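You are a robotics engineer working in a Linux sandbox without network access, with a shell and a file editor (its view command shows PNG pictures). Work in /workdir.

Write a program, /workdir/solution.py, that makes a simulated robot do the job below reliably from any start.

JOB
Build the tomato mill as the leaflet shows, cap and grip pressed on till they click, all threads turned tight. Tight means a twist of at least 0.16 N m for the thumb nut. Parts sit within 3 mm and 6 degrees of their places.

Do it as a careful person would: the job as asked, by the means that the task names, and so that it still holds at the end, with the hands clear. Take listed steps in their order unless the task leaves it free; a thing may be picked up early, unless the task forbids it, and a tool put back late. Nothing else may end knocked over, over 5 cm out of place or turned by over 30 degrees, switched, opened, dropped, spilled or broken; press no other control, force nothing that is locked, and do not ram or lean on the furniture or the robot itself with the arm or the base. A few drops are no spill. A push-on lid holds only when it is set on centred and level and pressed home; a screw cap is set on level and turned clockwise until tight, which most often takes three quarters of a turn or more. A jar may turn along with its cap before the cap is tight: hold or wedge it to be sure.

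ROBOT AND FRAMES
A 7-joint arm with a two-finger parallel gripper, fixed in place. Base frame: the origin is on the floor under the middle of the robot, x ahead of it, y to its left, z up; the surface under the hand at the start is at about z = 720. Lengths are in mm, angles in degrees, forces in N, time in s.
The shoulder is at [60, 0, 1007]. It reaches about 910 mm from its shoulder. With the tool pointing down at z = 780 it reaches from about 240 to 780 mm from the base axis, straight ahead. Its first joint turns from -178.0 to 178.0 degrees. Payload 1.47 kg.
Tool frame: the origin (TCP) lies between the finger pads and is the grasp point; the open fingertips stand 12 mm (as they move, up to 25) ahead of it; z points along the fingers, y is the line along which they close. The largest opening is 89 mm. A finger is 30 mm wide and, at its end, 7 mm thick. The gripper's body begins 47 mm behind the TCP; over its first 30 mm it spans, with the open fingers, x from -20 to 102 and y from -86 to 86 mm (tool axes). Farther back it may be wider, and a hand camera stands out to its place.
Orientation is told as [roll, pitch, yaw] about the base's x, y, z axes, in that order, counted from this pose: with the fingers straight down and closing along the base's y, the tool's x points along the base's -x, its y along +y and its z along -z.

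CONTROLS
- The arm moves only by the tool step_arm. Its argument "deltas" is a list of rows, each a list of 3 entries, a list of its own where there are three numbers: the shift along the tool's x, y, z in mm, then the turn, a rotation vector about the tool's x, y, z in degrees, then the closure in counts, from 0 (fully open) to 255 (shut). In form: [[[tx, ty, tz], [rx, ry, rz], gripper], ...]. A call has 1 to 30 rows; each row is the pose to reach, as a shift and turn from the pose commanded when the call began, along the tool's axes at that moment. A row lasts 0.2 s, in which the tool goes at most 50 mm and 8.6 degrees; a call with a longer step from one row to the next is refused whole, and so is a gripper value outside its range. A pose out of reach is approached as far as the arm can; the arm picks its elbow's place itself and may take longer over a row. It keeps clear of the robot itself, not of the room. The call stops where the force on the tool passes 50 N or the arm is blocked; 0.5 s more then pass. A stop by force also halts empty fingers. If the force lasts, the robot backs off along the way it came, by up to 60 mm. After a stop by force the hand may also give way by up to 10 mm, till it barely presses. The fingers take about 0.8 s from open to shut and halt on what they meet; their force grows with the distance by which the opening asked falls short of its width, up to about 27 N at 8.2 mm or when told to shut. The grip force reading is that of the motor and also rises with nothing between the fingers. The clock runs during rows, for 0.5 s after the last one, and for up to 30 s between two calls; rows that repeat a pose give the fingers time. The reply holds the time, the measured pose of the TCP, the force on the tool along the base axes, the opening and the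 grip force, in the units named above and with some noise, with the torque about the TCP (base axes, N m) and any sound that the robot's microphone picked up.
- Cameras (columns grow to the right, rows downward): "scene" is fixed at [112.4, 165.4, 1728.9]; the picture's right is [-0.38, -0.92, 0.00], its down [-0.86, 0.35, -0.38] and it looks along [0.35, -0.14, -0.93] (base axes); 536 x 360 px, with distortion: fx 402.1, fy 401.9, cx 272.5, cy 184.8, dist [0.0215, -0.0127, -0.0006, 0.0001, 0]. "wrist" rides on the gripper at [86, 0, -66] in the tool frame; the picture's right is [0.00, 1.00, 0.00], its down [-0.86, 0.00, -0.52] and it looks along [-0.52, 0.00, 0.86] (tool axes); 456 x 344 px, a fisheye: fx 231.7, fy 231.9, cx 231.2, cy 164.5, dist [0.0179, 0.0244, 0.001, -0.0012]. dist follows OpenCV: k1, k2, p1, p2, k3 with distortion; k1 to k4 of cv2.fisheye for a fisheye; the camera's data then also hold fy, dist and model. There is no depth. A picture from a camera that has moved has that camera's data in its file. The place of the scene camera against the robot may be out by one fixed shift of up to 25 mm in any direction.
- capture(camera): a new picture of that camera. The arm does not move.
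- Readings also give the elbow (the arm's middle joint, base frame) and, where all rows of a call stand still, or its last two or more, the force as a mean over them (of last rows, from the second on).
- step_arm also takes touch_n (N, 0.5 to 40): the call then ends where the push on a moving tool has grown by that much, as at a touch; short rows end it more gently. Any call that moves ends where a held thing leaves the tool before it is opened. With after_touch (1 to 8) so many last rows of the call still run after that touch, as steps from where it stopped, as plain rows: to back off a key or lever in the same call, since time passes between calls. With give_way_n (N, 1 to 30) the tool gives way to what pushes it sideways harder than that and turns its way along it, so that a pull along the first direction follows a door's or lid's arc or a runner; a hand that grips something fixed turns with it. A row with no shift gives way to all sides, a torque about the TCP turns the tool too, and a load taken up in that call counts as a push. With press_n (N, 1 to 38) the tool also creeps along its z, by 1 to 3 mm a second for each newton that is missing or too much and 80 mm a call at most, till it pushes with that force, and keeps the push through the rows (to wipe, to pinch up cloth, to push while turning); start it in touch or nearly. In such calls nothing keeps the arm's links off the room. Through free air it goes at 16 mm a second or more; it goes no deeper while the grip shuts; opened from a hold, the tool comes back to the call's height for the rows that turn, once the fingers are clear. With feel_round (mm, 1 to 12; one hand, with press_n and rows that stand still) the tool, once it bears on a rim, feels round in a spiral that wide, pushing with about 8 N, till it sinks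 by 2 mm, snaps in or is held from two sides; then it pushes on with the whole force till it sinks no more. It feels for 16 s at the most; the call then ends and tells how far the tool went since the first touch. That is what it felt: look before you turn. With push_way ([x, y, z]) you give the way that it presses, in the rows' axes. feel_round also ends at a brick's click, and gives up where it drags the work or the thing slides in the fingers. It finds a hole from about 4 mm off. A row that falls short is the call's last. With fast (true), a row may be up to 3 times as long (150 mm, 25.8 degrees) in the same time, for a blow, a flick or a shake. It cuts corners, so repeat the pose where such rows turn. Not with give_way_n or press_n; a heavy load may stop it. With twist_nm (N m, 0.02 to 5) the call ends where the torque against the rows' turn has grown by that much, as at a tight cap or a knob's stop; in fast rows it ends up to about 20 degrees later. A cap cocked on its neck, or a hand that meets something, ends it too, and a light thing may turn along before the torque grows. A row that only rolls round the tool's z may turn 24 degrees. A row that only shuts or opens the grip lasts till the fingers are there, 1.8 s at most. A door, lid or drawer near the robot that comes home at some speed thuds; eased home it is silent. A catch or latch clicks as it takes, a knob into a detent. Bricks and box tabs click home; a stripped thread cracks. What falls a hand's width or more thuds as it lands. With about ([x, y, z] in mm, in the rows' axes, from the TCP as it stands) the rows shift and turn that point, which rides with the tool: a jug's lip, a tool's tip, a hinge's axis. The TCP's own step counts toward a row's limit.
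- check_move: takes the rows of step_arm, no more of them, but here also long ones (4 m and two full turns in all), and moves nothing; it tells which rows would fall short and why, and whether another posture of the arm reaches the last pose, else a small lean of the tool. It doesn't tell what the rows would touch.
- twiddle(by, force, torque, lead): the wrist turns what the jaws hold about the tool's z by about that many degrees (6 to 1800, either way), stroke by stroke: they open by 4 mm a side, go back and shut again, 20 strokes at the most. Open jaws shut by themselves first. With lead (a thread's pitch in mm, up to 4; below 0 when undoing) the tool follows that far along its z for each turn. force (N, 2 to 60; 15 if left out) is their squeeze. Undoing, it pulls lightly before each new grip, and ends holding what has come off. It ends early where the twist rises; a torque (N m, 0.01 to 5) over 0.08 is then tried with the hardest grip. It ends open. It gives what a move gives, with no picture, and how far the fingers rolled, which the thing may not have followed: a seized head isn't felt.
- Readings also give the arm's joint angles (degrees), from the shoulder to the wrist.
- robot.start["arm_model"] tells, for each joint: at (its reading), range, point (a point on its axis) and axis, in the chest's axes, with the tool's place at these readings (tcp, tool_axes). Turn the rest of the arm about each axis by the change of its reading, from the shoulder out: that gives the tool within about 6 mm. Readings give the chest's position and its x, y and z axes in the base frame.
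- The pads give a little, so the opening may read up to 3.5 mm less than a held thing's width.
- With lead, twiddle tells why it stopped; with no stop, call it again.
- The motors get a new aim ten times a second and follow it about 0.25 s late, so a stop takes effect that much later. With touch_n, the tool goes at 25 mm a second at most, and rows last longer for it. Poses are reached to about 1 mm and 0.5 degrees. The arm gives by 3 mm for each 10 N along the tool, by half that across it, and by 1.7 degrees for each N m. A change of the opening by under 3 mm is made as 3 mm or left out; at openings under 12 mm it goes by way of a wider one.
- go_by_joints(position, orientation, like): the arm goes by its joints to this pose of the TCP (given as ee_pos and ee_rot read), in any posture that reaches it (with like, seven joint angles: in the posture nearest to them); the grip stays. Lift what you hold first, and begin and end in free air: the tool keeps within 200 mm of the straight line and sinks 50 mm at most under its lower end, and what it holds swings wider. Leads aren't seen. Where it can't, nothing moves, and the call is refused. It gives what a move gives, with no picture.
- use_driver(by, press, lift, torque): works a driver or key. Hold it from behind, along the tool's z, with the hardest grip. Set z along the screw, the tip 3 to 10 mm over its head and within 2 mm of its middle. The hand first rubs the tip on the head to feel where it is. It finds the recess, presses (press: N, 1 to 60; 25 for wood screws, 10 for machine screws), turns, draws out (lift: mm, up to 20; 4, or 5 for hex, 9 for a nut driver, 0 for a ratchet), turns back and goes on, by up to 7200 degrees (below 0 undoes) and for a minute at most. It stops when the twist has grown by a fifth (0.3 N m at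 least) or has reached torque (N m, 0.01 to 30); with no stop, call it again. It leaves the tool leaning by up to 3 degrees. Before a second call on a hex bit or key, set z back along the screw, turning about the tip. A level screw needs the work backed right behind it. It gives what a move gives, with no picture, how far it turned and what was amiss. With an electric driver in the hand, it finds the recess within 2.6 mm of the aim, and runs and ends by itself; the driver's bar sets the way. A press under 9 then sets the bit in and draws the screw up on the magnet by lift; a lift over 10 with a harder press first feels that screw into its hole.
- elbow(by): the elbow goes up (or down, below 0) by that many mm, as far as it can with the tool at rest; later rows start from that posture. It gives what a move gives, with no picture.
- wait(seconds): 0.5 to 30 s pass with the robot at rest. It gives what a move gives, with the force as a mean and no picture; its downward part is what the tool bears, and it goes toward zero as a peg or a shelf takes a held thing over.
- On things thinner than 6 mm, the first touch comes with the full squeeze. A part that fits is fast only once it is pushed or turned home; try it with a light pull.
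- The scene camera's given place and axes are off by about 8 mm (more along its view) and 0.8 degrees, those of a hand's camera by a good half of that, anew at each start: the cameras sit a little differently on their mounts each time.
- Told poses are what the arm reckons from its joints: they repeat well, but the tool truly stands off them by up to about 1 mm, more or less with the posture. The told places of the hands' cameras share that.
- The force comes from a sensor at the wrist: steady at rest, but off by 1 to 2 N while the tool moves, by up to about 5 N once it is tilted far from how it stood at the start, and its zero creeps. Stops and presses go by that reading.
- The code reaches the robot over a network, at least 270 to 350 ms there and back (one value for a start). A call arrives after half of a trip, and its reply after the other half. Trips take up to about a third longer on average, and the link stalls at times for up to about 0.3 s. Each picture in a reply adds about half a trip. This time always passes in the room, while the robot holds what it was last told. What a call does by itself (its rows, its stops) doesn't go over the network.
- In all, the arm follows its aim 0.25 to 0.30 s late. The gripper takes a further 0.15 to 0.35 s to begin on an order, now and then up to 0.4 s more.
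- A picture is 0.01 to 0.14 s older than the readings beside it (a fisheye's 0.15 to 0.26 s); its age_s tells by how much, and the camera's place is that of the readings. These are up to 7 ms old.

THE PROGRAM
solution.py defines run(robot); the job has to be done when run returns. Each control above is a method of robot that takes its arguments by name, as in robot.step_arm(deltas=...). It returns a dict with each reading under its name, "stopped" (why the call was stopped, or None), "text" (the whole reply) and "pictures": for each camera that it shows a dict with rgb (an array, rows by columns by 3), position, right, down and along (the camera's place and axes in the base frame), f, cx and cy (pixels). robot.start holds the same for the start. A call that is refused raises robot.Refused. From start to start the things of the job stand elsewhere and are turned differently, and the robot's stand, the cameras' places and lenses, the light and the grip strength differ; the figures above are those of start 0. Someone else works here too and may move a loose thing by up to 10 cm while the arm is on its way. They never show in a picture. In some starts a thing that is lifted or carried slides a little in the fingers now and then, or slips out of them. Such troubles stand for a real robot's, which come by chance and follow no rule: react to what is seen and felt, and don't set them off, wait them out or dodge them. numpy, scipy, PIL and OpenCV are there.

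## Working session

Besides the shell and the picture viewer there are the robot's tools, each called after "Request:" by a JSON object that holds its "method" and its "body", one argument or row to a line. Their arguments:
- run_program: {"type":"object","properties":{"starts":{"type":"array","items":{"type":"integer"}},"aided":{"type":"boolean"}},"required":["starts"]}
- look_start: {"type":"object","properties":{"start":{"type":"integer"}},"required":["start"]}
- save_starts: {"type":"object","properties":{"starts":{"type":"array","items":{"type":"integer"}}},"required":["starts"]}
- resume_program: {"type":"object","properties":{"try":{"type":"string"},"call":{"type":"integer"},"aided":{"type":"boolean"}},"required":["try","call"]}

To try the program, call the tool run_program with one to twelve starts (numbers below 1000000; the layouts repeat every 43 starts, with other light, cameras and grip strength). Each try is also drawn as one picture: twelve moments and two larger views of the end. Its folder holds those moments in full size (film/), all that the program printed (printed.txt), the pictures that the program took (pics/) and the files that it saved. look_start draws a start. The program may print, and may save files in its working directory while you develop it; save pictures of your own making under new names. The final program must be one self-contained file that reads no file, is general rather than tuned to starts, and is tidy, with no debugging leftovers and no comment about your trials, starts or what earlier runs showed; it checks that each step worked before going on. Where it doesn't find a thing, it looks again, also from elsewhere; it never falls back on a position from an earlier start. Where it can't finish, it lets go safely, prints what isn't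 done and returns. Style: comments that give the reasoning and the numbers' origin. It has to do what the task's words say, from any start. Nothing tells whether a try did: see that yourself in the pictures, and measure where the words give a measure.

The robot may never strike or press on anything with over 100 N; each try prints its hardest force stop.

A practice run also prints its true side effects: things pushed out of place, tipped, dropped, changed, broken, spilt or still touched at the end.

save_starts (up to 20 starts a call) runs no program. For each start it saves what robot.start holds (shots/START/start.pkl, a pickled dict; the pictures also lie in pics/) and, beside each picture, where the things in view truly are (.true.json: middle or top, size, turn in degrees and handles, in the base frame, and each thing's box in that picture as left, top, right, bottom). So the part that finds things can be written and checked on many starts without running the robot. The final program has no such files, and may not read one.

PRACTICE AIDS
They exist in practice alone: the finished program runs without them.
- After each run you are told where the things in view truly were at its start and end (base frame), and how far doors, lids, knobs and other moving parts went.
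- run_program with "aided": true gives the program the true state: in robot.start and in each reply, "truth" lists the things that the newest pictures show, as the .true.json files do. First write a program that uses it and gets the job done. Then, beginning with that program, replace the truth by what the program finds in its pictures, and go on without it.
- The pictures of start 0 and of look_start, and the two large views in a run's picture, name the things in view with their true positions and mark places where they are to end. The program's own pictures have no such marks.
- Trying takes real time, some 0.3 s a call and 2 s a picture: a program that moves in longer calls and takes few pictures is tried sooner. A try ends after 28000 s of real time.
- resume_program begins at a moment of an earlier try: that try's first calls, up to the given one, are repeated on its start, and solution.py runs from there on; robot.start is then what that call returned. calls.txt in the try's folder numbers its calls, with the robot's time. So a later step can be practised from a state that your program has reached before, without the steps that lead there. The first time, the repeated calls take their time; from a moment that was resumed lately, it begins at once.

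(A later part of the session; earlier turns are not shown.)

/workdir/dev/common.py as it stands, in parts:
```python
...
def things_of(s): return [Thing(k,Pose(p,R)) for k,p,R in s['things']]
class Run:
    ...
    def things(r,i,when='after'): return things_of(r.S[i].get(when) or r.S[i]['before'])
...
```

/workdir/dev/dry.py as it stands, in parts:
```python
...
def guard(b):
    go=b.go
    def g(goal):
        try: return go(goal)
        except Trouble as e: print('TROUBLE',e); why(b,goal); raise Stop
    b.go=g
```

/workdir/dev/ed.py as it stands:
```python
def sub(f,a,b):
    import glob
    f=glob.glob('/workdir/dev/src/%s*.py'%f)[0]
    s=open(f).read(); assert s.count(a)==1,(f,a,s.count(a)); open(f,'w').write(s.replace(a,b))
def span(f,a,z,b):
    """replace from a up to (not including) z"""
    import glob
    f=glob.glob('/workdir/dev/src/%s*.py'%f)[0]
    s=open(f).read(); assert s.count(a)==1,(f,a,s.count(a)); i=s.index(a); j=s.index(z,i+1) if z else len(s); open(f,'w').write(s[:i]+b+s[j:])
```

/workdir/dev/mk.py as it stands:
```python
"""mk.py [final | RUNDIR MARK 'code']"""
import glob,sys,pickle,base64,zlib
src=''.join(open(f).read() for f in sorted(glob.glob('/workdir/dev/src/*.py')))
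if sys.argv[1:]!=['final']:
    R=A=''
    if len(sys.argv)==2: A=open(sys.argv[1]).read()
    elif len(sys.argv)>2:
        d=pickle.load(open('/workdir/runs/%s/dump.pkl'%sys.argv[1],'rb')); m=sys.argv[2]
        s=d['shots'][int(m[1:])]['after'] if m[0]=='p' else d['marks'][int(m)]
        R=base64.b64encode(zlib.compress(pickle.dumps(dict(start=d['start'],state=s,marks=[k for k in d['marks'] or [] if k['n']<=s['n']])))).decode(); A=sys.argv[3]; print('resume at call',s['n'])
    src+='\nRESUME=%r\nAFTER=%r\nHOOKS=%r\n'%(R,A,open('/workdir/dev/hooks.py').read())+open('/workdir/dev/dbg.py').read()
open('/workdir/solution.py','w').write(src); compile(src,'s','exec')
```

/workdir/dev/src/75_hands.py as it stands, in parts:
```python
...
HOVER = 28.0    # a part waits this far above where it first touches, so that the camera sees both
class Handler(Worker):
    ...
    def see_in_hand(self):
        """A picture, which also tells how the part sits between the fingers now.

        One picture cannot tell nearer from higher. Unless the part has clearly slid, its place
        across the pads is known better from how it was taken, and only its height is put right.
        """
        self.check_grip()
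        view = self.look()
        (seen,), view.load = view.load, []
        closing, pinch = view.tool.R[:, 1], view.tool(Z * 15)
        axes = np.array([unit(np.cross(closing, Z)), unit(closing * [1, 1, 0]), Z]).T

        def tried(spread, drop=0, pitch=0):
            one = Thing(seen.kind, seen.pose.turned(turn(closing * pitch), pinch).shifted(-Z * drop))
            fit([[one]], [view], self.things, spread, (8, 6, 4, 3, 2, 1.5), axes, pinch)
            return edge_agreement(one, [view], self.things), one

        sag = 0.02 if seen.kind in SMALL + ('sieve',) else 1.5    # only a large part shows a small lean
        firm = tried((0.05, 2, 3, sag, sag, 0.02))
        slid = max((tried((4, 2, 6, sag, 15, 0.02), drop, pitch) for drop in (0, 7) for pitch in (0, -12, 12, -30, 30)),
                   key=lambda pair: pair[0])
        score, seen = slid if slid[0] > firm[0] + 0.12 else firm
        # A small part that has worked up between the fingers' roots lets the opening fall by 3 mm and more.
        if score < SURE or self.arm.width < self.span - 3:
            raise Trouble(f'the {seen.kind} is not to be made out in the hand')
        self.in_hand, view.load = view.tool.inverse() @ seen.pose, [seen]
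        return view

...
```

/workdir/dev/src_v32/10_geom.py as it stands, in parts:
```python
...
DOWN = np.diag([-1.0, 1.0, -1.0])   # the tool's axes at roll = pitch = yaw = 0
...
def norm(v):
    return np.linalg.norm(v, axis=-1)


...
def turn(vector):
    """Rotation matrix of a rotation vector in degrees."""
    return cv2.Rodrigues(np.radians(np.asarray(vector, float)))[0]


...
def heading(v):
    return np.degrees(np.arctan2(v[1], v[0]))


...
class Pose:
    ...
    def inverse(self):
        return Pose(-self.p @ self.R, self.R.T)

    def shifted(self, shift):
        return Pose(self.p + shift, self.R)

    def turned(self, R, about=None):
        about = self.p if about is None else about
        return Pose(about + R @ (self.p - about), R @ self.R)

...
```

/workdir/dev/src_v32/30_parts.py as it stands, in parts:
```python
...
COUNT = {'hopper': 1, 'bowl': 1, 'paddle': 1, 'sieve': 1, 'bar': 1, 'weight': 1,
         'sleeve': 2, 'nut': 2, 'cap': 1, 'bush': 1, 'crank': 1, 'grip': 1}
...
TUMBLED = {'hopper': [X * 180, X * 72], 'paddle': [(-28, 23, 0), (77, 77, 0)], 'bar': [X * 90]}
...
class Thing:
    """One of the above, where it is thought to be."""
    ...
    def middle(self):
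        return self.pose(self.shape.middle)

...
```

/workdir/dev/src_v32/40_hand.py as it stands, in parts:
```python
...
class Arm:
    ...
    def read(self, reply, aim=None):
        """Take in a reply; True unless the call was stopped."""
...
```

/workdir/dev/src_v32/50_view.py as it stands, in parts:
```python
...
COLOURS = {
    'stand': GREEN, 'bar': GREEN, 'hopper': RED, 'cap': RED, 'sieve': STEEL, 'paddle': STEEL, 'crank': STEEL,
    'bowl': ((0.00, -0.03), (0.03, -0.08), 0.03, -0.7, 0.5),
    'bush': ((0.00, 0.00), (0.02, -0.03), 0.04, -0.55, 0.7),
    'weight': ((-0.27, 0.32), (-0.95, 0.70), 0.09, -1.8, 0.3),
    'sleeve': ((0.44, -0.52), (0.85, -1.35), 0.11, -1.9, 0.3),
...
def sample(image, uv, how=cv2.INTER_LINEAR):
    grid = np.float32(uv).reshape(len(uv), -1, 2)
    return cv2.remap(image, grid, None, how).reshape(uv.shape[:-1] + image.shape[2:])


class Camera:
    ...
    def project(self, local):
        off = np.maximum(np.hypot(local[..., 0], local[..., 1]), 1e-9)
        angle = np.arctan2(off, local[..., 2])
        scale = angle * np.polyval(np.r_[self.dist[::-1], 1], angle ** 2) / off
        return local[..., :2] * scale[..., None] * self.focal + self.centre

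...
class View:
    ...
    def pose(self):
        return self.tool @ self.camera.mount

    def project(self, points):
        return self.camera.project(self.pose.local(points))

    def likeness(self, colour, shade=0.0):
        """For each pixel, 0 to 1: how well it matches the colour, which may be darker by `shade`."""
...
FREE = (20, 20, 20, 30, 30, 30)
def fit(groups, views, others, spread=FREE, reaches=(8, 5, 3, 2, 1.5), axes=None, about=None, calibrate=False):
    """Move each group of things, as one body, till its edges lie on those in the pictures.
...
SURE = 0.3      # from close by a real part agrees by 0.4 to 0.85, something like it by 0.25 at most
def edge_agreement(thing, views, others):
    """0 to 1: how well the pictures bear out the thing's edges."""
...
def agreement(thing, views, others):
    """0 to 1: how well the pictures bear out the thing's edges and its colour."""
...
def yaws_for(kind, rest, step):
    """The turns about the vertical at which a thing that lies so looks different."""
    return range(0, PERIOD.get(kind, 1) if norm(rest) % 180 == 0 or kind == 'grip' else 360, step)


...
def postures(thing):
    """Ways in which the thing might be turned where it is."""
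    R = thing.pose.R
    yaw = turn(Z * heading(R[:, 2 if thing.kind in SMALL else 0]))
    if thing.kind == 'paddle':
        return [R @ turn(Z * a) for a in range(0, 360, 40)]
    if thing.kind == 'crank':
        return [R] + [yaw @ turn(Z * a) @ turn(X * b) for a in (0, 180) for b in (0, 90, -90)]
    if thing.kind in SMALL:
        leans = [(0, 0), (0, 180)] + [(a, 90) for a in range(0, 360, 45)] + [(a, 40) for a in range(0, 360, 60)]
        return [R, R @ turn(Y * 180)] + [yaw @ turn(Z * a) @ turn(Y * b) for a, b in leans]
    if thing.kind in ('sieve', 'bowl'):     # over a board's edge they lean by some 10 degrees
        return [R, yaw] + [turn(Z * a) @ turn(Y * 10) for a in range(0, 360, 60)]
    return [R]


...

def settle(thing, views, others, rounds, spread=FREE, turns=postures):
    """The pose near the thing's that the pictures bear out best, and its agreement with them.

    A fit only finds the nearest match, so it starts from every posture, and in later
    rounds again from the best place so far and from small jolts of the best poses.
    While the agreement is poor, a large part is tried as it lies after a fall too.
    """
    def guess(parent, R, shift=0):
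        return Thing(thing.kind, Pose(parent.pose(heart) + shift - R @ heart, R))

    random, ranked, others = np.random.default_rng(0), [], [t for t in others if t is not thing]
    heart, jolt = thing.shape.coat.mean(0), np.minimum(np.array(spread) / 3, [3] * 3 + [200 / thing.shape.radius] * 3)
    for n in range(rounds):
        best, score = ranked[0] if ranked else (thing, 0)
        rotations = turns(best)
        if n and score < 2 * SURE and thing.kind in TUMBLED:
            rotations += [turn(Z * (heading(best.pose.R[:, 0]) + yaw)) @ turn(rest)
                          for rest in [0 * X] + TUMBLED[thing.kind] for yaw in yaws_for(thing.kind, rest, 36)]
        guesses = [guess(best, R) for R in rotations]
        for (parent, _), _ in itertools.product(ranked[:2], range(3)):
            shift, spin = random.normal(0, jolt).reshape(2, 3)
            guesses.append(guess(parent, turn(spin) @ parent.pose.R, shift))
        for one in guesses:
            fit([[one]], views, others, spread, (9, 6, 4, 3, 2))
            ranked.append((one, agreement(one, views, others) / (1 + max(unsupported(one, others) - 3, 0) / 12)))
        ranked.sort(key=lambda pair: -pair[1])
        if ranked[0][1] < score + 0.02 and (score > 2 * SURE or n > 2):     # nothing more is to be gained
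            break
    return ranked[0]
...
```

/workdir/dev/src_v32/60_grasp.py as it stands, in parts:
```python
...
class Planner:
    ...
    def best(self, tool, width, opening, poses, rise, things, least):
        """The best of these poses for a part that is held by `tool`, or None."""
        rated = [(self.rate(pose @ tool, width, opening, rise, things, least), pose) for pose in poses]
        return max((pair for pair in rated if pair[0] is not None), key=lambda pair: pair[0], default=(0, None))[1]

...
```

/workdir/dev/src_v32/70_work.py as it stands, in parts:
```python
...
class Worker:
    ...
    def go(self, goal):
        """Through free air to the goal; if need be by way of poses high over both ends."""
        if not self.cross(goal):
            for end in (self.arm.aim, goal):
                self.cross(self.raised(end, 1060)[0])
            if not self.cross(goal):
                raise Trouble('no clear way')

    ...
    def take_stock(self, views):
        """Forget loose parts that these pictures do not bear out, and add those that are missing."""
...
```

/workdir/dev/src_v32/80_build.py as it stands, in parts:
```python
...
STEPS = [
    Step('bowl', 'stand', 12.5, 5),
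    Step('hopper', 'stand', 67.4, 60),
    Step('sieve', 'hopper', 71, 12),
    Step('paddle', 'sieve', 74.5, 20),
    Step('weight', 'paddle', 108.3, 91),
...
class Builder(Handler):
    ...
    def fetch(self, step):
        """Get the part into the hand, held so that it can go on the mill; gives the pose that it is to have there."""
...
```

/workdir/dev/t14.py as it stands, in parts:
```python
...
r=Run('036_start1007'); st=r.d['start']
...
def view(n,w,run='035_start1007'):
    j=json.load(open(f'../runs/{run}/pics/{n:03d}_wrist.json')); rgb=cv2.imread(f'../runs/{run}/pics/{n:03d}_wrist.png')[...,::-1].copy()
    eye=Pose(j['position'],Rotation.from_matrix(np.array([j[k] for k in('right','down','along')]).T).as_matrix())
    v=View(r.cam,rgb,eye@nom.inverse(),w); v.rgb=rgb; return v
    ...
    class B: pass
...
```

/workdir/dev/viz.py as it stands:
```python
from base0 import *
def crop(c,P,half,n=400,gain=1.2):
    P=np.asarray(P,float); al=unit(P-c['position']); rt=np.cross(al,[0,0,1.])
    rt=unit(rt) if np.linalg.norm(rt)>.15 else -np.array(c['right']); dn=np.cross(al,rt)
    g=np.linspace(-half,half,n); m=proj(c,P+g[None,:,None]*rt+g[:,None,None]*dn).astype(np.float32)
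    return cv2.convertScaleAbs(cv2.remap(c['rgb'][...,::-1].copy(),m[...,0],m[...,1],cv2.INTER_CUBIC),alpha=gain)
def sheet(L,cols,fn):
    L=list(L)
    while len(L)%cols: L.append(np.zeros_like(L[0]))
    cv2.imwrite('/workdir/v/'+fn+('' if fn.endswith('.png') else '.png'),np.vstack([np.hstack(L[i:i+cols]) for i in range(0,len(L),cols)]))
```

View /workdir/v/b.png

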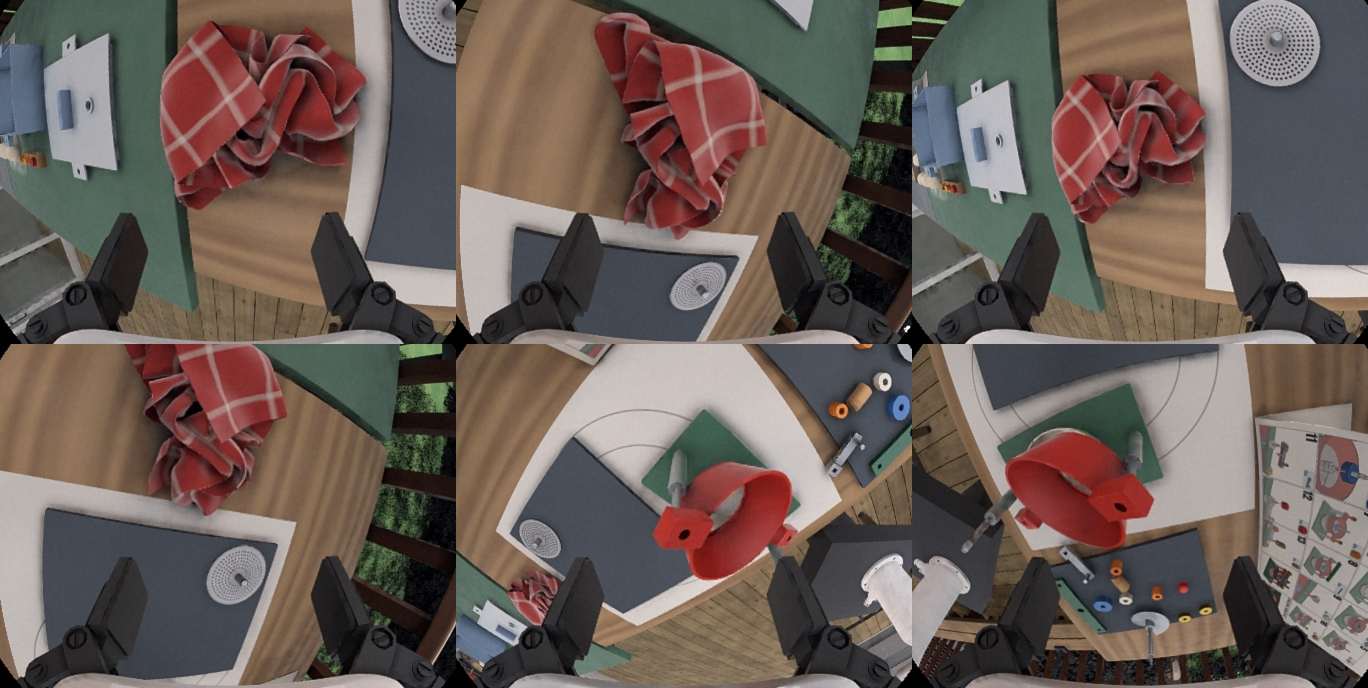

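```bash
cd /workdir/dev; cp -r src src_v33; cat > x.py <<'E'
from ed import *
sub('75',"""        score, seen = slid if slid[0] > firm[0] + 0.12 else firm
""","""        _, seen = slid if slid[0] > firm[0] + 0.12 else firm
        if seen.kind == 'hopper':   # its wall can slide along the pads, which turns the ears; it is large enough to tell
            fit([[seen]], [view], self.things, (4, 4, 4, 5, 5, 5), (8, 6, 4, 3, 2, 1.5))
""")
sub('75',"""        if score < SURE or self.arm.width < self.span - 3:
""","""        if edge_agreement(seen, [view], self.things) < SURE or self.arm.width < self.span - 3:
""")
sub('50',"""    While the agreement is poor, a large part is tried as it lies after a fall too.
""","""    While the agreement is poor, a large part is tried leaning on something and as it lies after a fall too.
""")
sub('50',"""        if n and score < 2 * SURE and thing.kind in TUMBLED:
            rotations += [turn(Z * (heading(best.pose.R[:, 0]) + yaw)) @ turn(rest)
""","""        if n and score < 2 * SURE and thing.kind in TUMBLED:
            rotations += [turn(turn(Z * (a + 20 * n)) @ X * 25) @ thing.pose.R for a in range(0, 360, 60)]
            rotations += [turn(Z * (heading(best.pose.R[:, 0]) + yaw)) @ turn(rest)
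""")
E
cat > t17.py <<'E'
from t14 import *
import sys
T=r.things(21,'before'); hop=[t for t in T if t.kind=='hopper'][0]; O=[t for t in T if t is not hop]
rng=np.random.default_rng(int(sys.argv[1]))
for pics in ((95,98),(153,155)):
  V=[view(n,88.8) for n in pics]
  for k in range(3):
    h=Thing('hopper',hop.pose.turned(turn(Z*rng.normal(0,4)),hop.middle).shifted(rng.normal(0,3,3)))
    t0=time.time(); b,sc=settle(h,V,O,8); print(pics,b.middle.round(1),round(b.pose.tilt),round(b.pose.yaw),round(sc,2),round(time.time()-t0),flush=True)
E
export OMP_NUM_THREADS=1; (timeout 280 python t17.py 1 > o_old.txt &) ; sleep 6; python x.py; timeout 280 python t17.py 1 > o_new.txt; sleep 2; echo old; cat o_old.txt; echo new; cat o_new.txt; python t14.py
```

```text
old
(95, 98) [272.1 444.4 830.6] 31 -116 0.6 41
(95, 98) [262.9 440.3 833.9] 69 -118 0.19 25
(95, 98) [272.1 444.4 830.6] 31 -116 0.6 47
(153, 155) [237.4 420.1 796.5] 73 -24 0.22 31
(153, 155) [255.3 395.5 790.7] 58 -14 0.29 34
(153, 155) [249.1 437.1 812.1] 67 -51 0.2 33
new
(95, 98) [272.1 444.4 830.6] 31 -116 0.6 38
(95, 98) [272.1 444.4 830.6] 31 -116 0.6 46
(95, 98) [272.1 444.4 830.6] 31 -116 0.6 44
(153, 155) [272.7 444.3 829.5] 31 -116 0.64 39
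(153, 155) [272.7 444.3 829.5] 31 -116 0.64 38
(153, 155) [272.7 444.3 829.5] 31 -116 0.64 28
in_hand [  0.         -47.99830344  76.26164244] [  0.         177.95259187 -27.07166504]
75 tool [309.8 470.  979. ]
  d [-0.08  1.25  7.26] [-1.3 -0.5 -1.1] sc 0.78 [250.7 433.5 945.9] 1.4 -57.2
  free [-0.01 -0.01  0.01] [-0. -0. -0.] sc 0.78 [250.7 433.5 945.9] 1.4 -57.2
78 tool [305.9 390.1 939.4]
  d [1.15 0.92 6.44] [-1.5 -0.3 -2.5] sc 0.79 [250.5 435.2 901.6] 1.5 -124.9
  free [-0.    0.01 -0.01] [0. 0. 0.] sc 0.79 [250.6 435.2 901.6] 1.5 -124.9
80 tool [307.8 389.9 941.6]
  d [0.  0.1 0.2] [-0.1  0.  -0. ] sc 0.81 [250.9 435.6 906.9] 2.1 -125.3
  free [ 0.01  0.01 -0.02] [-0. -0.  0.] sc 0.81 [250.9 435.6 907. ] 2.1 -125.3
```

```bash
cd /workdir/dev; python lint.py | tail -3; python mk.py 036_start1007 1 "step=STEPS[1]; h=b.loose('hopper')[0]; h.pose=b.goals(step)[0]; b.inspect(step,h); b.do(step); b.inspect(STEPS[0],b.built('bowl'))"
```

```text
never read: []
self.x undefined: []
long []
resume at call 45
```

Request:
{"method": "resume_program", "body": {
  "try": "035_start1007",
  "call": 72,
  "aided": true
}}

```text
start 1007: the program ran to its end; ended at 737 s after 118 calls; force stops 0; side effects: none; picture: runs/037_start1007/film.png
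truly, at the start (base frame, mm): mill stand middle [250.0, 435.0, 808.0], turned -129.0 degrees; catch bowl middle [226.0, 670.0, 755.0], turned -46.0 degrees; red hopper middle [39.0, 580.0, 762.0], turned 95.0 degrees; sieve disc middle [143.0, 778.0, 741.0], turned -46.0 degrees; mill paddle middle [545.0, 174.0, 792.0], turned -39.0 degrees; press weight middle [427.0, 170.0, 738.0], turned -64.0 degrees; orange sleeve middle [397.0, 290.0, 740.0], turned 83.0 degrees; orange sleeve middle [502.0, 267.0, 740.0], turned 40.0 degrees; bridge bar middle [395.0, 116.0, 735.0], turned -39.0 degrees; flanged bush middle [455.0, 222.0, 740.0], turned -121.0 degrees; mill crank middle [331.0, 259.0, 746.0], turned -16.0 degrees; thumb nut middle [635.0, 269.0, 737.0], turned -74.0 degrees; thumb nut middle [612.0, 220.0, 737.0], turned 60.0 degrees; red cap middle [540.0, 306.0, 738.0], turned 141.0 degrees; wooden grip middle [422.0, 259.0, 741.0], turned -138.0 degrees; mill parts board middle [480.0, 221.0, 733.0], turned -39.0 degrees
truly, at the end (base frame, mm): mill stand middle [250.0, 435.0, 808.0], turned -128.0 degrees; catch bowl middle [251.0, 436.0, 757.0], turned -73.0 degrees; red hopper middle [260.0, 439.0, 818.0], turned 74.0 degrees; sieve disc middle [143.0, 778.0, 741.0], turned -46.0 degrees; mill paddle middle [545.0, 174.0, 792.0], turned -39.0 degrees; press weight middle [427.0, 170.0, 738.0], turned -64.0 degrees; orange sleeve middle [397.0, 290.0, 740.0], turned 83.0 degrees; orange sleeve middle [502.0, 267.0, 740.0], turned 40.0 degrees; bridge bar middle [395.0, 116.0, 735.0], turned -39.0 degrees; flanged bush middle [455.0, 222.0, 740.0], turned -121.0 degrees; mill crank middle [331.0, 259.0, 746.0], turned -16.0 degrees; thumb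 nut middle [635.0, 269.0, 737.0], turned -74.0 degrees; thumb nut middle [612.0, 220.0, 737.0], turned 60.0 degrees; red cap middle [540.0, 306.0, 738.0], turned 141.0 degrees; wooden grip middle [422.0, 259.0, 741.0], turned -138.0 degrees; hopper board middle [126.0, 651.0, 725.0], turned -46.0 degrees
(),b=b))
                                                    ~~~~^^^^^^^^^^^^^^^^^^^^^^^^^^^
  File "<string>", line 1, in <module>
  File "solution.py", line 2015, in g
    t0=time.process_time(); r=f(self,*a,**k); s=after(self,r,*a,**k)
                              ~^^^^^^^^^^^^^
  File "solution.py", line 1935, in do
    raise Trouble(trouble)
<run_path>.Trouble: the hopper is not to be found
```

```bash
cd /workdir/dev; python mk.py final; cd ../runs; grep -v ' go_b ' 037_start1007/log.txt | sed 's/ q \[[^]]*\]//; s/ T \[[^]]*\]//' | grep -vE '^   (board|leaflet|paddle|sieve|bar|weight|sleeve|nut|cap|bush|crank|grip) ' | cut -c1-190 | head -70
```

```text
  #46 192s wait {'seconds': 0.5} p [341.3 372.0 887.3] F [-0.4 0.9 -0.6] w 88.8  
  #47 193s step1  p [341.3 372.0 887.3] F [-0.4 1.0 -0.6] w 88.8  
  #49 picture 0
  #51 picture 1
see_mill d [0.15 -0.10 0.00] sc 0.30 stand [250.5 434.7 808.3] tilt 0.0 yaw 51.5 err [0.5 -0.3 0.3] true tilt 0 yaw -129 (1.2s)
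inspect False off [1.8 -0.6 3.0] sc 0.12 hopper [252.3 434.1 823.3] tilt 0.0 yaw 52.3 err [-19.7 -11.9 -6.7] true tilt 31 yaw 62 (34.4s)
  #53 picture 2
  #55 picture 3
  #57 picture 4
  #59 picture 5
  #61 picture 6
take_stock    stand [250.5 434.7 808.3] tilt 0.0 yaw 51.5 err [0.5 -0.3 0.3] true tilt 0 yaw -129
   hopper [-92.5 845.3 754.1] tilt 3.5 yaw 24.7 err [-364.5 399.3 -75.9] true tilt 31 yaw 62 (66.9s)
  #65 picture 7
  #67 picture 8
locate hopper [-92.5 845.3 754.1] tilt 3.5 yaw 24.7 err [-364.5 399.3 -75.9] true tilt 31 yaw 62 NOT THERE (46.1s)
  #69 picture 9
  #71 picture 10
  #73 picture 11
  #75 picture 12
  #77 picture 13
take_stock    stand [250.5 434.7 808.3] tilt 0.0 yaw 51.5 err [0.5 -0.3 0.3] true tilt 0 yaw -129
  REFUSED go_by_joints it found no way there; nothing moved
  #78 348s step1  p [521.0 -382.3 998.2] F [0.8 -0.7 0.3] w 88.8  
  #79 355s step30  p [414.5 -291.5 1027.9] F [1.1 -0.7 0.5] w 88.8  
  #80 361s step24  p [335.5 -226.8 998.5] F [1.2 -0.8 0.4] w 88.8  
  #81 362s step1  p [332.5 -225.3 996.8] F [0.9 -0.5 0.3] w 88.8  
  #82 picture 14
  #84 picture 15
  #86 picture 16
  #88 picture 17
  #90 picture 18
take_stock    stand [250.5 434.7 808.3] tilt 0.0 yaw 51.5 err [0.5 -0.3 0.3] true tilt 0 yaw -129
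   hopper [280.8 482.2 764.7] tilt 173.8 yaw 17.3 err [8.8 36.2 -65.3] true tilt 31 yaw 62 (69.6s)
  #93 picture 19
  #95 picture 20
locate hopper [280.8 482.2 764.7] tilt 173.8 yaw 17.3 err [8.8 36.2 -65.3] true tilt 31 yaw 62 NOT THERE (71.2s)
  #97 picture 21
  #99 picture 22
  #101 picture 23
  #103 picture 24
  #105 picture 25
take_stock    stand [250.5 434.7 808.3] tilt 0.0 yaw 51.5 err [0.5 -0.3 0.3] true tilt 0 yaw -128
TROUBLE the hopper is not to be found
  #106 485s wait {'seconds': 0.5} p [393.0 -276.3 1047.3] F [0.5 -0.3 0.7] w 88.8  
  #108 picture 26
  #110 picture 27
  #112 picture 28
  #114 picture 29
  #116 picture 30
take_stock    stand [250.5 434.7 808.3] tilt 0.0 yaw 51.5 err [0.5 -0.3 0.3] true tilt 0 yaw -128
   hopper [-91.1 845.1 754.2] tilt 4.4 yaw 18.8 err [-351.1 406.1 -63.8] true tilt 50 yaw 74 (20.5s)
  #119 picture 31
  #121 picture 32
locate hopper [-91.1 845.1 754.2] tilt 4.4 yaw 18.8 err [-351.1 406.1 -63.8] true tilt 50 yaw 74 NOT THERE (58.6s)
  #123 picture 33
  #125 picture 34
  #127 picture 35
  #129 picture 36
  #131 picture 37
take_stock    stand [250.5 434.7 808.3] tilt 0.0 yaw 51.5 err [0.5 -0.3 0.3] true tilt 0 yaw -128
   hopper [-6.5 826.9 781.1] tilt 78.8 yaw -102.1 err [-266.5 387.9 -36.9] true tilt 50 yaw 74
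  #135 picture 38
  #137 picture 39
locate hopper [-6.5 826.9 781.1] tilt 78.8 yaw -102.1 err [-266.5 387.9 -36.9] true tilt 50 yaw 74 NOT THERE (44.8s)
  #140 picture 40
  #142 picture 41
  #144 picture 42
  #146 picture 43
  REFUSED go_by_joints it found no way there; nothing moved
```

```bash
cd /workdir/dev; cat > t18.py <<'E'
from t14 import *
def covered(thing, views, random):
    points = random.choice(thing.shape.coat, 200) - thing.shape.middle
    maps = [cv2.GaussianBlur(view.likeness(COLOURS[thing.kind], 0.4), (0, 0), 2) for view in views]
    best = random.normal(0, 30, (40, 6))
    for _ in range(20):
        tries = random.multivariate_normal(best.mean(0), np.cov(best.T) + np.eye(6), 400)
        turns = Rotation.from_rotvec(tries[:, 3:], degrees=True).as_matrix() @ thing.pose.R
        placed = np.einsum('nij,kj->nki', turns, points) + thing.middle + tries[:, None, :3]
        cover = sum(sample(like, view.project(placed)).mean(1) for like, view in zip(maps, views))
        best = tries[np.argsort(-cover)[:40]]
    return Thing(thing.kind, thing.pose.turned(turn(best[0, 3:]), thing.middle).shifted(best[0, :3]))
T=r.things(21,'before'); hop=[t for t in T if t.kind=='hopper'][0]; O=[t for t in T if t is not hop]
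r2=Run('037_start1007'); rng=np.random.default_rng(0)
h2=[t for t in r2.things(19,'before') if t.kind=='hopper'][0]
for nm,V,h in (('95',[view(n,88.8) for n in (95,98)],hop),('153',[view(n,88.8) for n in (153,155)],hop),('r0',[r2.view(0),r2.view(1)],hop),('r19',[r2.view(19),r2.view(20)],hop),('r19far',[r2.view(19),r2.view(20)],h2)):
  for k in range(4):
    t0=time.time(); f=covered(h,V,rng); t1=time.time()-t0; a=(f.middle.round(),round(f.pose.tilt),round(f.pose.yaw)); fit([[f]],V,O,FREE,(9,6,4,3,2))
    print(nm,*a,'->',f.middle.round(),round(f.pose.tilt),round(f.pose.yaw),round(agreement(f,V,O),2),'%.1fs'%t1,flush=True)
E
OMP_NUM_THREADS=1 timeout 200 python t18.py
```

```text
95 [271. 441. 834.] 31 -130 -> [272. 444. 831.] 32 -130 0.48 0.3s
95 [262. 402. 777.] 79 130 -> [264. 402. 755.] 88 130 0.24 0.3s
95 [268. 399. 770.] 81 -105 -> [277. 402. 754.] 90 -100 0.23 0.3s
95 [270. 440. 830.] 28 -107 -> [272. 444. 831.] 31 -110 0.49 0.3s
153 [236. 414. 749.] 76 -94 -> [235. 414. 759.] 75 -89 0.18 0.3s
153 [240. 389. 771.] 50 -111 -> [240. 382. 769.] 50 -107 0.24 0.3s
153 [242. 397. 785.] 49 -112 -> [241. 396. 783.] 51 -106 0.19 0.3s
153 [250. 405. 790.] 58 -166 -> [240. 392. 768.] 62 -178 0.31 0.3s
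r0 [274. 442. 829.] 30 -108 -> [272. 446. 831.] 32 -105 0.52 0.3s
r0 [266. 404. 771.] 80 18 -> [267. 409. 757.] 95 17 0.21 0.3s
r0 [273. 401. 771.] 79 -49 -> [269. 404. 758.] 89 -56 0.2 0.3s
r0 [263. 402. 777.] 80 -168 -> [262. 400. 751.] 87 -167 0.22 0.3s
r19 [234. 378. 770.] 47 -65 -> [235. 376. 766.] 49 -61 0.24 0.3s
r19 [230. 374. 765.] 51 123 -> [235. 385. 761.] 59 115 0.24 0.3s
r19 [233. 379. 771.] 49 -125 -> [233. 383. 767.] 52 -127 0.25 0.3s
r19 [240. 387. 779.] 45 -120 -> [240. 385. 775.] 47 -121 0.17 0.3s
r19far [245. 419. 766.] 124 38 -> [246. 416. 773.] 122 43 0.13 0.3s
r19far [250. 423. 771.] 122 -174 -> [252. 416. 776.] 128 -162 0.15 0.3s
r19far [233. 412. 750.] 63 153 -> [235. 410. 749.] 63 160 0.15 0.3s
r19far [241. 413. 758.] 127 124 -> [240. 407. 764.] 129 117 0.12 0.3s
```

```bash
cd /workdir/dev; python - <<'E'
s=open('t18.py').read()
a=s.index('def covered'); b=s.index('T=r.things')
new='''def covered(thing, views, random):
    points = random.choice(thing.shape.coat, 700) - thing.shape.middle
    maps = [cv2.resize(view.likeness(COLOURS[thing.kind], 0.4), None, fx=1 / 8, fy=1 / 8, interpolation=cv2.INTER_AREA) for view in views]
    best = random.normal(0, 30, (30, 6))
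    for _ in range(20):
        tries = random.multivariate_normal(best.mean(0), np.cov(best.T) + np.eye(6), 300)
        turns = Rotation.from_rotvec(tries[:, 3:], degrees=True).as_matrix() @ thing.pose.R
        placed, overlap = points @ turns.transpose(0, 2, 1) + thing.middle + tries[:, None, :3], 0
        for like, view in zip(maps, views):
            u, v = np.moveaxis(np.clip(view.project(placed) // 8, 0, np.array(like.shape[::-1]) - 1).astype(int), -1, 0)
            filled = np.zeros((len(tries), *like.shape), bool)
            filled[np.arange(len(tries))[:, None], v, u] = True
            overlap += (filled * (like - 0.3)).sum((1, 2))
        best = tries[np.argsort(-overlap)[:30]]
    return Thing(thing.kind, thing.pose.turned(turn(best[0, 3:]), thing.middle).shifted(best[0, :3]))
'''
open('t18.py','w').write(s[:a]+new+s[b:])
E
OMP_NUM_THREADS=1 timeout 200 python t18.py
```

```text
95 [270. 443. 835.] 32 -105 -> [272. 444. 831.] 32 -107 0.48 0.8s
95 [271. 443. 837.] 31 -116 -> [272. 444. 831.] 31 -116 0.6 0.7s
95 [271. 442. 835.] 30 -107 -> [272. 444. 831.] 31 -110 0.49 0.7s
95 [270. 442. 834.] 33 -116 -> [272. 444. 831.] 31 -116 0.6 0.7s
153 [271. 446. 835.] 32 -136 -> [273. 444. 830.] 31 -135 0.48 0.8s
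153 [275. 447. 836.] 35 103 -> [273. 445. 830.] 32 107 0.44 0.8s
153 [276. 444. 836.] 33 -153 -> [273. 444. 830.] 32 -154 0.43 0.8s
153 [274. 445. 837.] 32 -154 -> [273. 444. 830.] 32 -155 0.43 0.8s
r0 [270. 447. 837.] 33 -107 -> [272. 446. 831.] 32 -116 0.67 0.8s
r0 [271. 445. 836.] 32 -104 -> [272. 446. 831.] 32 -109 0.53 0.8s
r0 [269. 445. 838.] 33 -104 -> [272. 446. 831.] 32 -107 0.52 0.7s
r0 [270. 447. 839.] 35 -107 -> [272. 446. 831.] 32 -116 0.67 0.7s
r19 [268. 441. 827.] 23 -137 -> [273. 446. 831.] 31 -136 0.41 0.8s
r19 [268. 443. 832.] 25 -145 -> [272. 446. 831.] 32 -143 0.47 0.8s
r19 [267. 442. 828.] 25 -136 -> [272. 446. 831.] 32 -136 0.47 0.8s
r19 [269. 441. 833.] 27 -146 -> [272. 446. 831.] 32 -144 0.47 0.8s
r19far [272. 441. 823.] 154 -31 -> [267. 435. 814.] 152 3 0.17 0.8s
r19far [269. 439. 824.] 154 -34 -> [272. 435. 817.] 151 -22 0.18 0.8s
r19far [270. 441. 826.] 154 -28 -> [273. 437. 819.] 150 -20 0.17 0.7s
r19far [274. 438. 830.] 150 25 -> [273. 437. 825.] 143 29 0.19 0.8s
```

```bash
cd /workdir/dev; cat > x.py <<'E'
from ed import *
sub('50',"""    While the agreement is poor, a large part is tried leaning on something and as it lies after a fall too.
""","""    While the agreement is poor, a large part is tried as it lies after a fall and as its colour suggests too.
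""")
sub('50',"""        rotations = turns(best)
        if n and score < 2 * SURE and thing.kind in TUMBLED:
            rotations += [turn(turn(Z * (a + 20 * n)) @ X * 25) @ thing.pose.R for a in range(0, 360, 60)]
            rotations += [turn(Z * (heading(best.pose.R[:, 0]) + yaw)) @ turn(rest)
                          for rest in [0 * X] + TUMBLED[thing.kind] for yaw in yaws_for(thing.kind, rest, 36)]
        guesses = [guess(best, R) for R in rotations]
""","""        guesses = [guess(best, R) for R in turns(best)]
        if n and score < 2 * SURE and thing.kind in TUMBLED:
            guesses += [guess(best, turn(Z * (heading(best.pose.R[:, 0]) + yaw)) @ turn(rest))
                        for rest in [0 * X] + TUMBLED[thing.kind] for yaw in yaws_for(thing.kind, rest, 36)]
            guesses += [by_colour(guess(thing, R), views, random) for R in (best.pose.R, turn(Z * thing.pose.yaw))]
""")
sub('50',"""def settle(thing, views, others, rounds""",'''def by_colour(thing, views, random):
    """The thing, moved till it covers the patch of its colour in the pictures, counted in cells of 8 pixels.

    This is rough, but unlike a fit it finds a part that lies some 30 mm and 30 degrees off, as when it leans on
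    the mill. Each round draws poses round the best tenth of the last.
    """
    points, best = random.choice(thing.shape.coat, 700) - thing.shape.middle, random.normal(0, 30, (30, 6))
    maps = [cv2.resize(view.likeness(COLOURS[thing.kind], 0.4), None, None, 1 / 8, 1 / 8, cv2.INTER_AREA)
            for view in views]
    for _ in range(20):
        moves, merit = random.multivariate_normal(best.mean(0), np.cov(best.T) + np.eye(6), 300), 0
        turns = Rotation.from_rotvec(moves[:, 3:], degrees=True).as_matrix() @ thing.pose.R
        placed = points @ turns.transpose(0, 2, 1) + thing.middle + moves[:, None, :3]
        for like, view in zip(maps, views):
            cells = np.clip(view.project(placed) // 8, 0, np.array(like.shape[::-1]) - 1).astype(int)
            covered = np.zeros((len(moves), *like.shape), bool)
            covered[np.arange(len(moves))[:, None], cells[..., 1], cells[..., 0]] = True
            merit += (covered * (like - 0.3)).sum((1, 2))
        best = moves[np.argsort(-merit)[:30]]
    return Thing(thing.kind, thing.pose.turned(turn(best[0, 3:]), thing.middle).shifted(best[0, :3]))


def settle(thing, views, others, rounds''')
sub('50',"""    if thing.kind == 'crank':
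        return [R] + [yaw""","""    if thing.kind == 'hopper' and thing.pose.tilt > 6:      # only its ears show how it is turned
        return [R @ turn(Z * a) for a in range(0, 180, 12)]
    if thing.kind == 'crank':
        return [R] + [yaw""")
E
python x.py; sed -n '/^def settle/,/^def identify/p' src/50*; cat > t19.py <<'E'
from t14 import *
import sys
T=r.things(21,'before'); hop=[t for t in T if t.kind=='hopper'][0]; O=[t for t in T if t is not hop]
r2=Run('037_start1007'); h2=[t for t in r2.things(19,'before') if t.kind=='hopper'][0]
C=[('r0',[r2.view(0),r2.view(1)],hop),('r19far',[r2.view(19),r2.view(20)],h2),('153',[view(n,88.8) for n in (153,155)],hop),('95',[view(n,88.8) for n in (95,98)],hop)]
for nm,V,h in C[int(sys.argv[1])::2]:
    t0=time.time(); b,sc=settle(h,V,O,8); print(nm,b.middle.round(1),round(b.pose.tilt),round(b.pose.yaw),round(sc,2),round(time.time()-t0),flush=True)
    if nm=='r0':
        from dry import *
        st=r.S[21]['before']; B=dry(r.d['start'],st,verbose=True); B.things=[t for t in B.things if t.kind!='hopper']+[b]; guard(B)
        B.arm.aim=B.arm.pose=V[1].tool; B.arm.q=B.kinematics.inverse(V[1].tool)
        B.find=lambda k:(b,V)
        B.set_down=lambda g:(print('SET DOWN',g.p,g.tilt),B.go((g@B.in_hand.inverse()).shifted(Z*HOVER)),exit())
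        g=B.fetch(STEPS[1]); print('goal',g.p,g.yaw); B.go((g@B.in_hand.inverse()).shifted(Z*90))
E
export OMP_NUM_THREADS=1; timeout 250 python t19.py 0 > o0.txt 2>&1 & timeout 250 python t19.py 1 > o1.txt 2>&1; wait; cat o0.txt o1.txt
```

```text
def settle(thing, views, others, rounds, spread=FREE, turns=postures):
    """The pose near the thing's that the pictures bear out best, and its agreement with them.

    A fit only finds the nearest match, so it starts from every posture, and in later
    rounds again from the best place so far and from small jolts of the best poses.
    While the agreement is poor, a large part is tried as it lies after a fall and as its colour suggests too.
    """
    def guess(parent, R, shift=0):
        return Thing(thing.kind, Pose(parent.pose(heart) + shift - R @ heart, R))

    random, ranked, others = np.random.default_rng(0), [], [t for t in others if t is not thing]
    heart, jolt = thing.shape.coat.mean(0), np.minimum(np.array(spread) / 3, [3] * 3 + [200 / thing.shape.radius] * 3)
    for n in range(rounds):
        best, score = ranked[0] if ranked else (thing, 0)
        guesses = [guess(best, R) for R in turns(best)]
        if n and score < 2 * SURE and thing.kind in TUMBLED:
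            guesses += [guess(best, turn(Z * (heading(best.pose.R[:, 0]) + yaw)) @ turn(rest))
                        for rest in [0 * X] + TUMBLED[thing.kind] for yaw in yaws_for(thing.kind, rest, 36)]
            guesses += [by_colour(guess(thing, R), views, random) for R in (best.pose.R, turn(Z * thing.pose.yaw))]
        for (parent, _), _ in itertools.product(ranked[:2], range(3)):
            shift, spin = random.normal(0, jolt).reshape(2, 3)
            guesses.append(guess(parent, turn(spin) @ parent.pose.R, shift))
        for one in guesses:
            fit([[one]], views, others, spread, (9, 6, 4, 3, 2))
            ranked.append((one, agreement(one, views, others) / (1 + max(unsupported(one, others) - 3, 0) / 12)))
        ranked.sort(key=lambda pair: -pair[1])
        if ranked[0][1] < score + 0.02 and (score > 2 * SURE or n > 2):     # nothing more is to be gained
            break
    return ranked[0]


def identify(kind, views, others, centre, radius, yaws=None):
r0 [271.6 445.9 830.9] 32 -116 0.67 12
  joints [270. 422. 921.] [ 53.   1.   2. 127.  31.  52.  -8.]
  joints [341. 375. 882.] [ 39.   1.   3. 138.  62.  40. -76.]
  line [331. 406. 843.] [ 43.   9.   4. 136.  70.  35. -81.]
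TOOK hopper 0
  line [331. 406. 888.] [ 43.   2.   4. 136.  63.  38. -73.]
goal [250.34013602 435.16893155 787.4438054 ] -128.62611420864422
  line [331. 406. 960.] [ 41.  -6.   4. 133.  53.  45. -60.]
  joints [304. 392. 960.] [ 49.  -1.   1. 120.  20.  62. -10.]
  line [304. 392. 936.] [ 49.   1.   1. 123.  20.  59. -12.]
153 [272.7 444.3 829.5] 31 -116 0.64 27
r19far [271.8 445.9 830.9] 31 64 0.64 36
95 [272.1 444.4 830.6] 31 -116 0.6 13
```

```bash
cd /workdir/dev; cat > t20.py <<'E'
from common import *
import sys
if sys.argv[1]=='0':
    r=Run('037_start1007')
    for i in (7,38):
        T=r.things(i,'before'); h=[t for t in T if t.kind=='hopper'][0]
        t0=time.time(); b,sc=settle(h,[r.view(i),r.view(i+1)],T,8); print('cloth',i,b.middle.round(),round(sc,2),round(time.time()-t0),flush=True)
    # the survey's stock, anew
    for name in ('034_start349','031_start20','031_start8'):
        r=Run(name); T=things_of(r.d['marks'][0]); n=r.d['marks'][0]['n']; V=[r.view(i) for i,s in enumerate(r.S) if s['n']<=n]
        from dry import dry
        B=dry(r.d['start'],r.d['marks'][0],verbose=False); B.things=[t for t in B.things if t.kind not in COUNT]; t0=time.time(); B.take_stock(V)
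        print(name,len(B.things),len(T),'max shift',max(min(norm(t.middle-u.middle) for u in T if u.kind==t.kind) for t in B.things).round(1),round(time.time()-t0),flush=True)
else:
    for name in ('034_start349','034_start353','034_start360'):
        r=Run(name); first=things_of(r.d['marks'][0]); n=r.d['marks'][9]['n']; i=[k for k,s in enumerate(r.S) if s['n']>n][0]
        T=r.things(i,'before'); V=[r.view(i),r.view(i+1)]; nut=min((t for t in T if t.kind=='nut'),key=lambda t:norm((t.middle-V[0].tool.p)[:2]))
        for kind in ('bar','paddle'):
            h=[t for t in first if t.kind==kind][0]; h=Thing(kind,h.pose.shifted((nut.middle-h.middle)*[1,1,0]+[30,0,0]))
            t0=time.time(); b,sc=settle(h,V,T,8); print(name,kind,'absent ->',b.middle.round(),round(sc,2),round(time.time()-t0),flush=True)
E
export OMP_NUM_THREADS=1; timeout 280 python t20.py 0 > o0.txt 2>&1 & timeout 280 python t20.py 1 > o1.txt 2>&1; wait; cat o0.txt o1.txt
```

```text
cloth 7 [-70. 849. 771.] 0.24 43
cloth 38 [-54. 839. 784.] 0.24 33
034_start349 18 18 max shift 3.6 60
031_start20 18 18 max shift 0.0 60
031_start8 18 18 max shift 1.2 64
034_start349 bar absent -> [ 523. -381.  751.] 0.0 11
034_start349 paddle absent -> [ 502. -392.  764.] 0.11 24
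034_start353 bar absent -> [653. 266. 733.] 0.0 10
034_start353 paddle absent -> [481. 251. 849.] 0.07 28
034_start360 bar absent -> [412. 347. 733.] 0.16 17
034_start360 paddle absent -> [583. 314. 795.] 0.09 28
```

```bash
cd /workdir/dev; python mk.py final; python lint.py | tail -4; cd /workdir; diff dev/final_v33.py solution.py; cp solution.py dev/final_v34.py; grep -nE 'open\(|pickle|truth|RESUME' solution.py; awk '{ if (length($0)>120) print NR": too long" }' solution.py; OMP_NUM_THREADS=1 python dev/../dev/t14.py >/dev/null 2>&1; ls /workdir
```

```text
unused global run
never read: []
self.x undefined: []
long [1504]
858a859,860
>     if thing.kind == 'hopper' and thing.pose.tilt > 6:      # only its ears show how it is turned
>         return [R @ turn(Z * a) for a in range(0, 180, 12)]
888a891,912
> def by_colour(thing, views, random):
>     """The thing, moved till it covers the patch of its colour in the pictures, counted in cells of 8 pixels.
> 
>     This is rough, but unlike a fit it finds a part that lies some 30 mm and 30 degrees off, as when it leans on
>     the mill. Each round draws poses round the best tenth of the last.
>     """
>     points, best = random.choice(thing.shape.coat, 700) - thing.shape.middle, random.normal(0, 30, (30, 6))
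>     maps = [cv2.resize(view.likeness(COLOURS[thing.kind], 0.4), None, None, 1 / 8, 1 / 8, cv2.INTER_AREA)
>             for view in views]
>     for _ in range(20):
>         moves, merit = random.multivariate_normal(best.mean(0), np.cov(best.T) + np.eye(6), 300), 0
>         turns = Rotation.from_rotvec(moves[:, 3:], degrees=True).as_matrix() @ thing.pose.R
>         placed = points @ turns.transpose(0, 2, 1) + thing.middle + moves[:, None, :3]
>         for like, view in zip(maps, views):
>             cells = np.clip(view.project(placed) // 8, 0, np.array(like.shape[::-1]) - 1).astype(int)
>             covered = np.zeros((len(moves), *like.shape), bool)
>             covered[np.arange(len(moves))[:, None], cells[..., 1], cells[..., 0]] = True
>             merit += (covered * (like - 0.3)).sum((1, 2))
>         best = moves[np.argsort(-merit)[:30]]
>     return Thing(thing.kind, thing.pose.turned(turn(best[0, 3:]), thing.middle).shifted(best[0, :3]))
> 
> 
894c918
<     While the agreement is poor, a large part is tried as it lies after a fall too.
---
>     While the agreement is poor, a large part is tried as it lies after a fall and as its colour suggests too.
903c927
<         rotations = turns(best)
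---
>         guesses = [guess(best, R) for R in turns(best)]
905,907c929,931
<             rotations += [turn(Z * (heading(best.pose.R[:, 0]) + yaw)) @ turn(rest)
<                           for rest in [0 * X] + TUMBLED[thing.kind] for yaw in yaws_for(thing.kind, rest, 36)]
<         guesses = [guess(best, R) for R in rotations]
---
>             guesses += [guess(best, turn(Z * (heading(best.pose.R[:, 0]) + yaw)) @ turn(rest))
>                         for rest in [0 * X] + TUMBLED[thing.kind] for yaw in yaws_for(thing.kind, rest, 36)]
>             guesses += [by_colour(guess(thing, R), views, random) for R in (best.pose.R, turn(Z * thing.pose.yaw))]
1479c1503,1505
<         score, seen = slid if slid[0] > firm[0] + 0.12 else firm
---
>         _, seen = slid if slid[0] > firm[0] + 0.12 else firm
>         if seen.kind == 'hopper':   # its wall can slide along the pads, which turns the ears; it is large enough to tell
>             fit([[seen]], [view], self.things, (4, 4, 4, 5, 5, 5), (8, 6, 4, 3, 2, 1.5))
1481c1507
<         if score < SURE or self.arm.width < self.span - 3:
---
>         if edge_agreement(seen, [view], self.things) < SURE or self.arm.width < self.span - 3:
1504: too long
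dev
pics
runs
shots
solution.py
start0
v
```

```bash
cd /workdir/dev; cat > x.py <<'E'
from ed import *
sub('75',"""        if seen.kind == 'hopper':   # its wall can slide along the pads, which turns the ears; it is large enough to tell
""","""        if seen.kind == 'hopper':   # its wall can slide along the pads: each degree moves the ears' holes by 1.6 mm
""")
E
python x.py; python mk.py final; python lint.py | tail -3; cp ../solution.py final_v34.py; OMP_NUM_THREADS=1 python t14.py | grep ' d '; python -B -c "
import importlib.util as u
sp=u.spec_from_file_location('s','/workdir/solution.py'); m=u.module_from_spec(sp); sp.loader.exec_module(m); print(m.run)"
```

```text
never read: []
self.x undefined: []
long []
  d [-0.08  1.25  7.26] [-1.3 -0.5 -1.1] sc 0.78 [250.7 433.5 945.9] 1.4 -57.2
  d [1.15 0.92 6.44] [-1.5 -0.3 -2.5] sc 0.79 [250.5 435.2 901.6] 1.5 -124.9
  d [0.  0.1 0.2] [-0.1  0.  -0. ] sc 0.81 [250.9 435.6 906.9] 2.1 -125.3
<function run at 0x7f33f353bec0>
```

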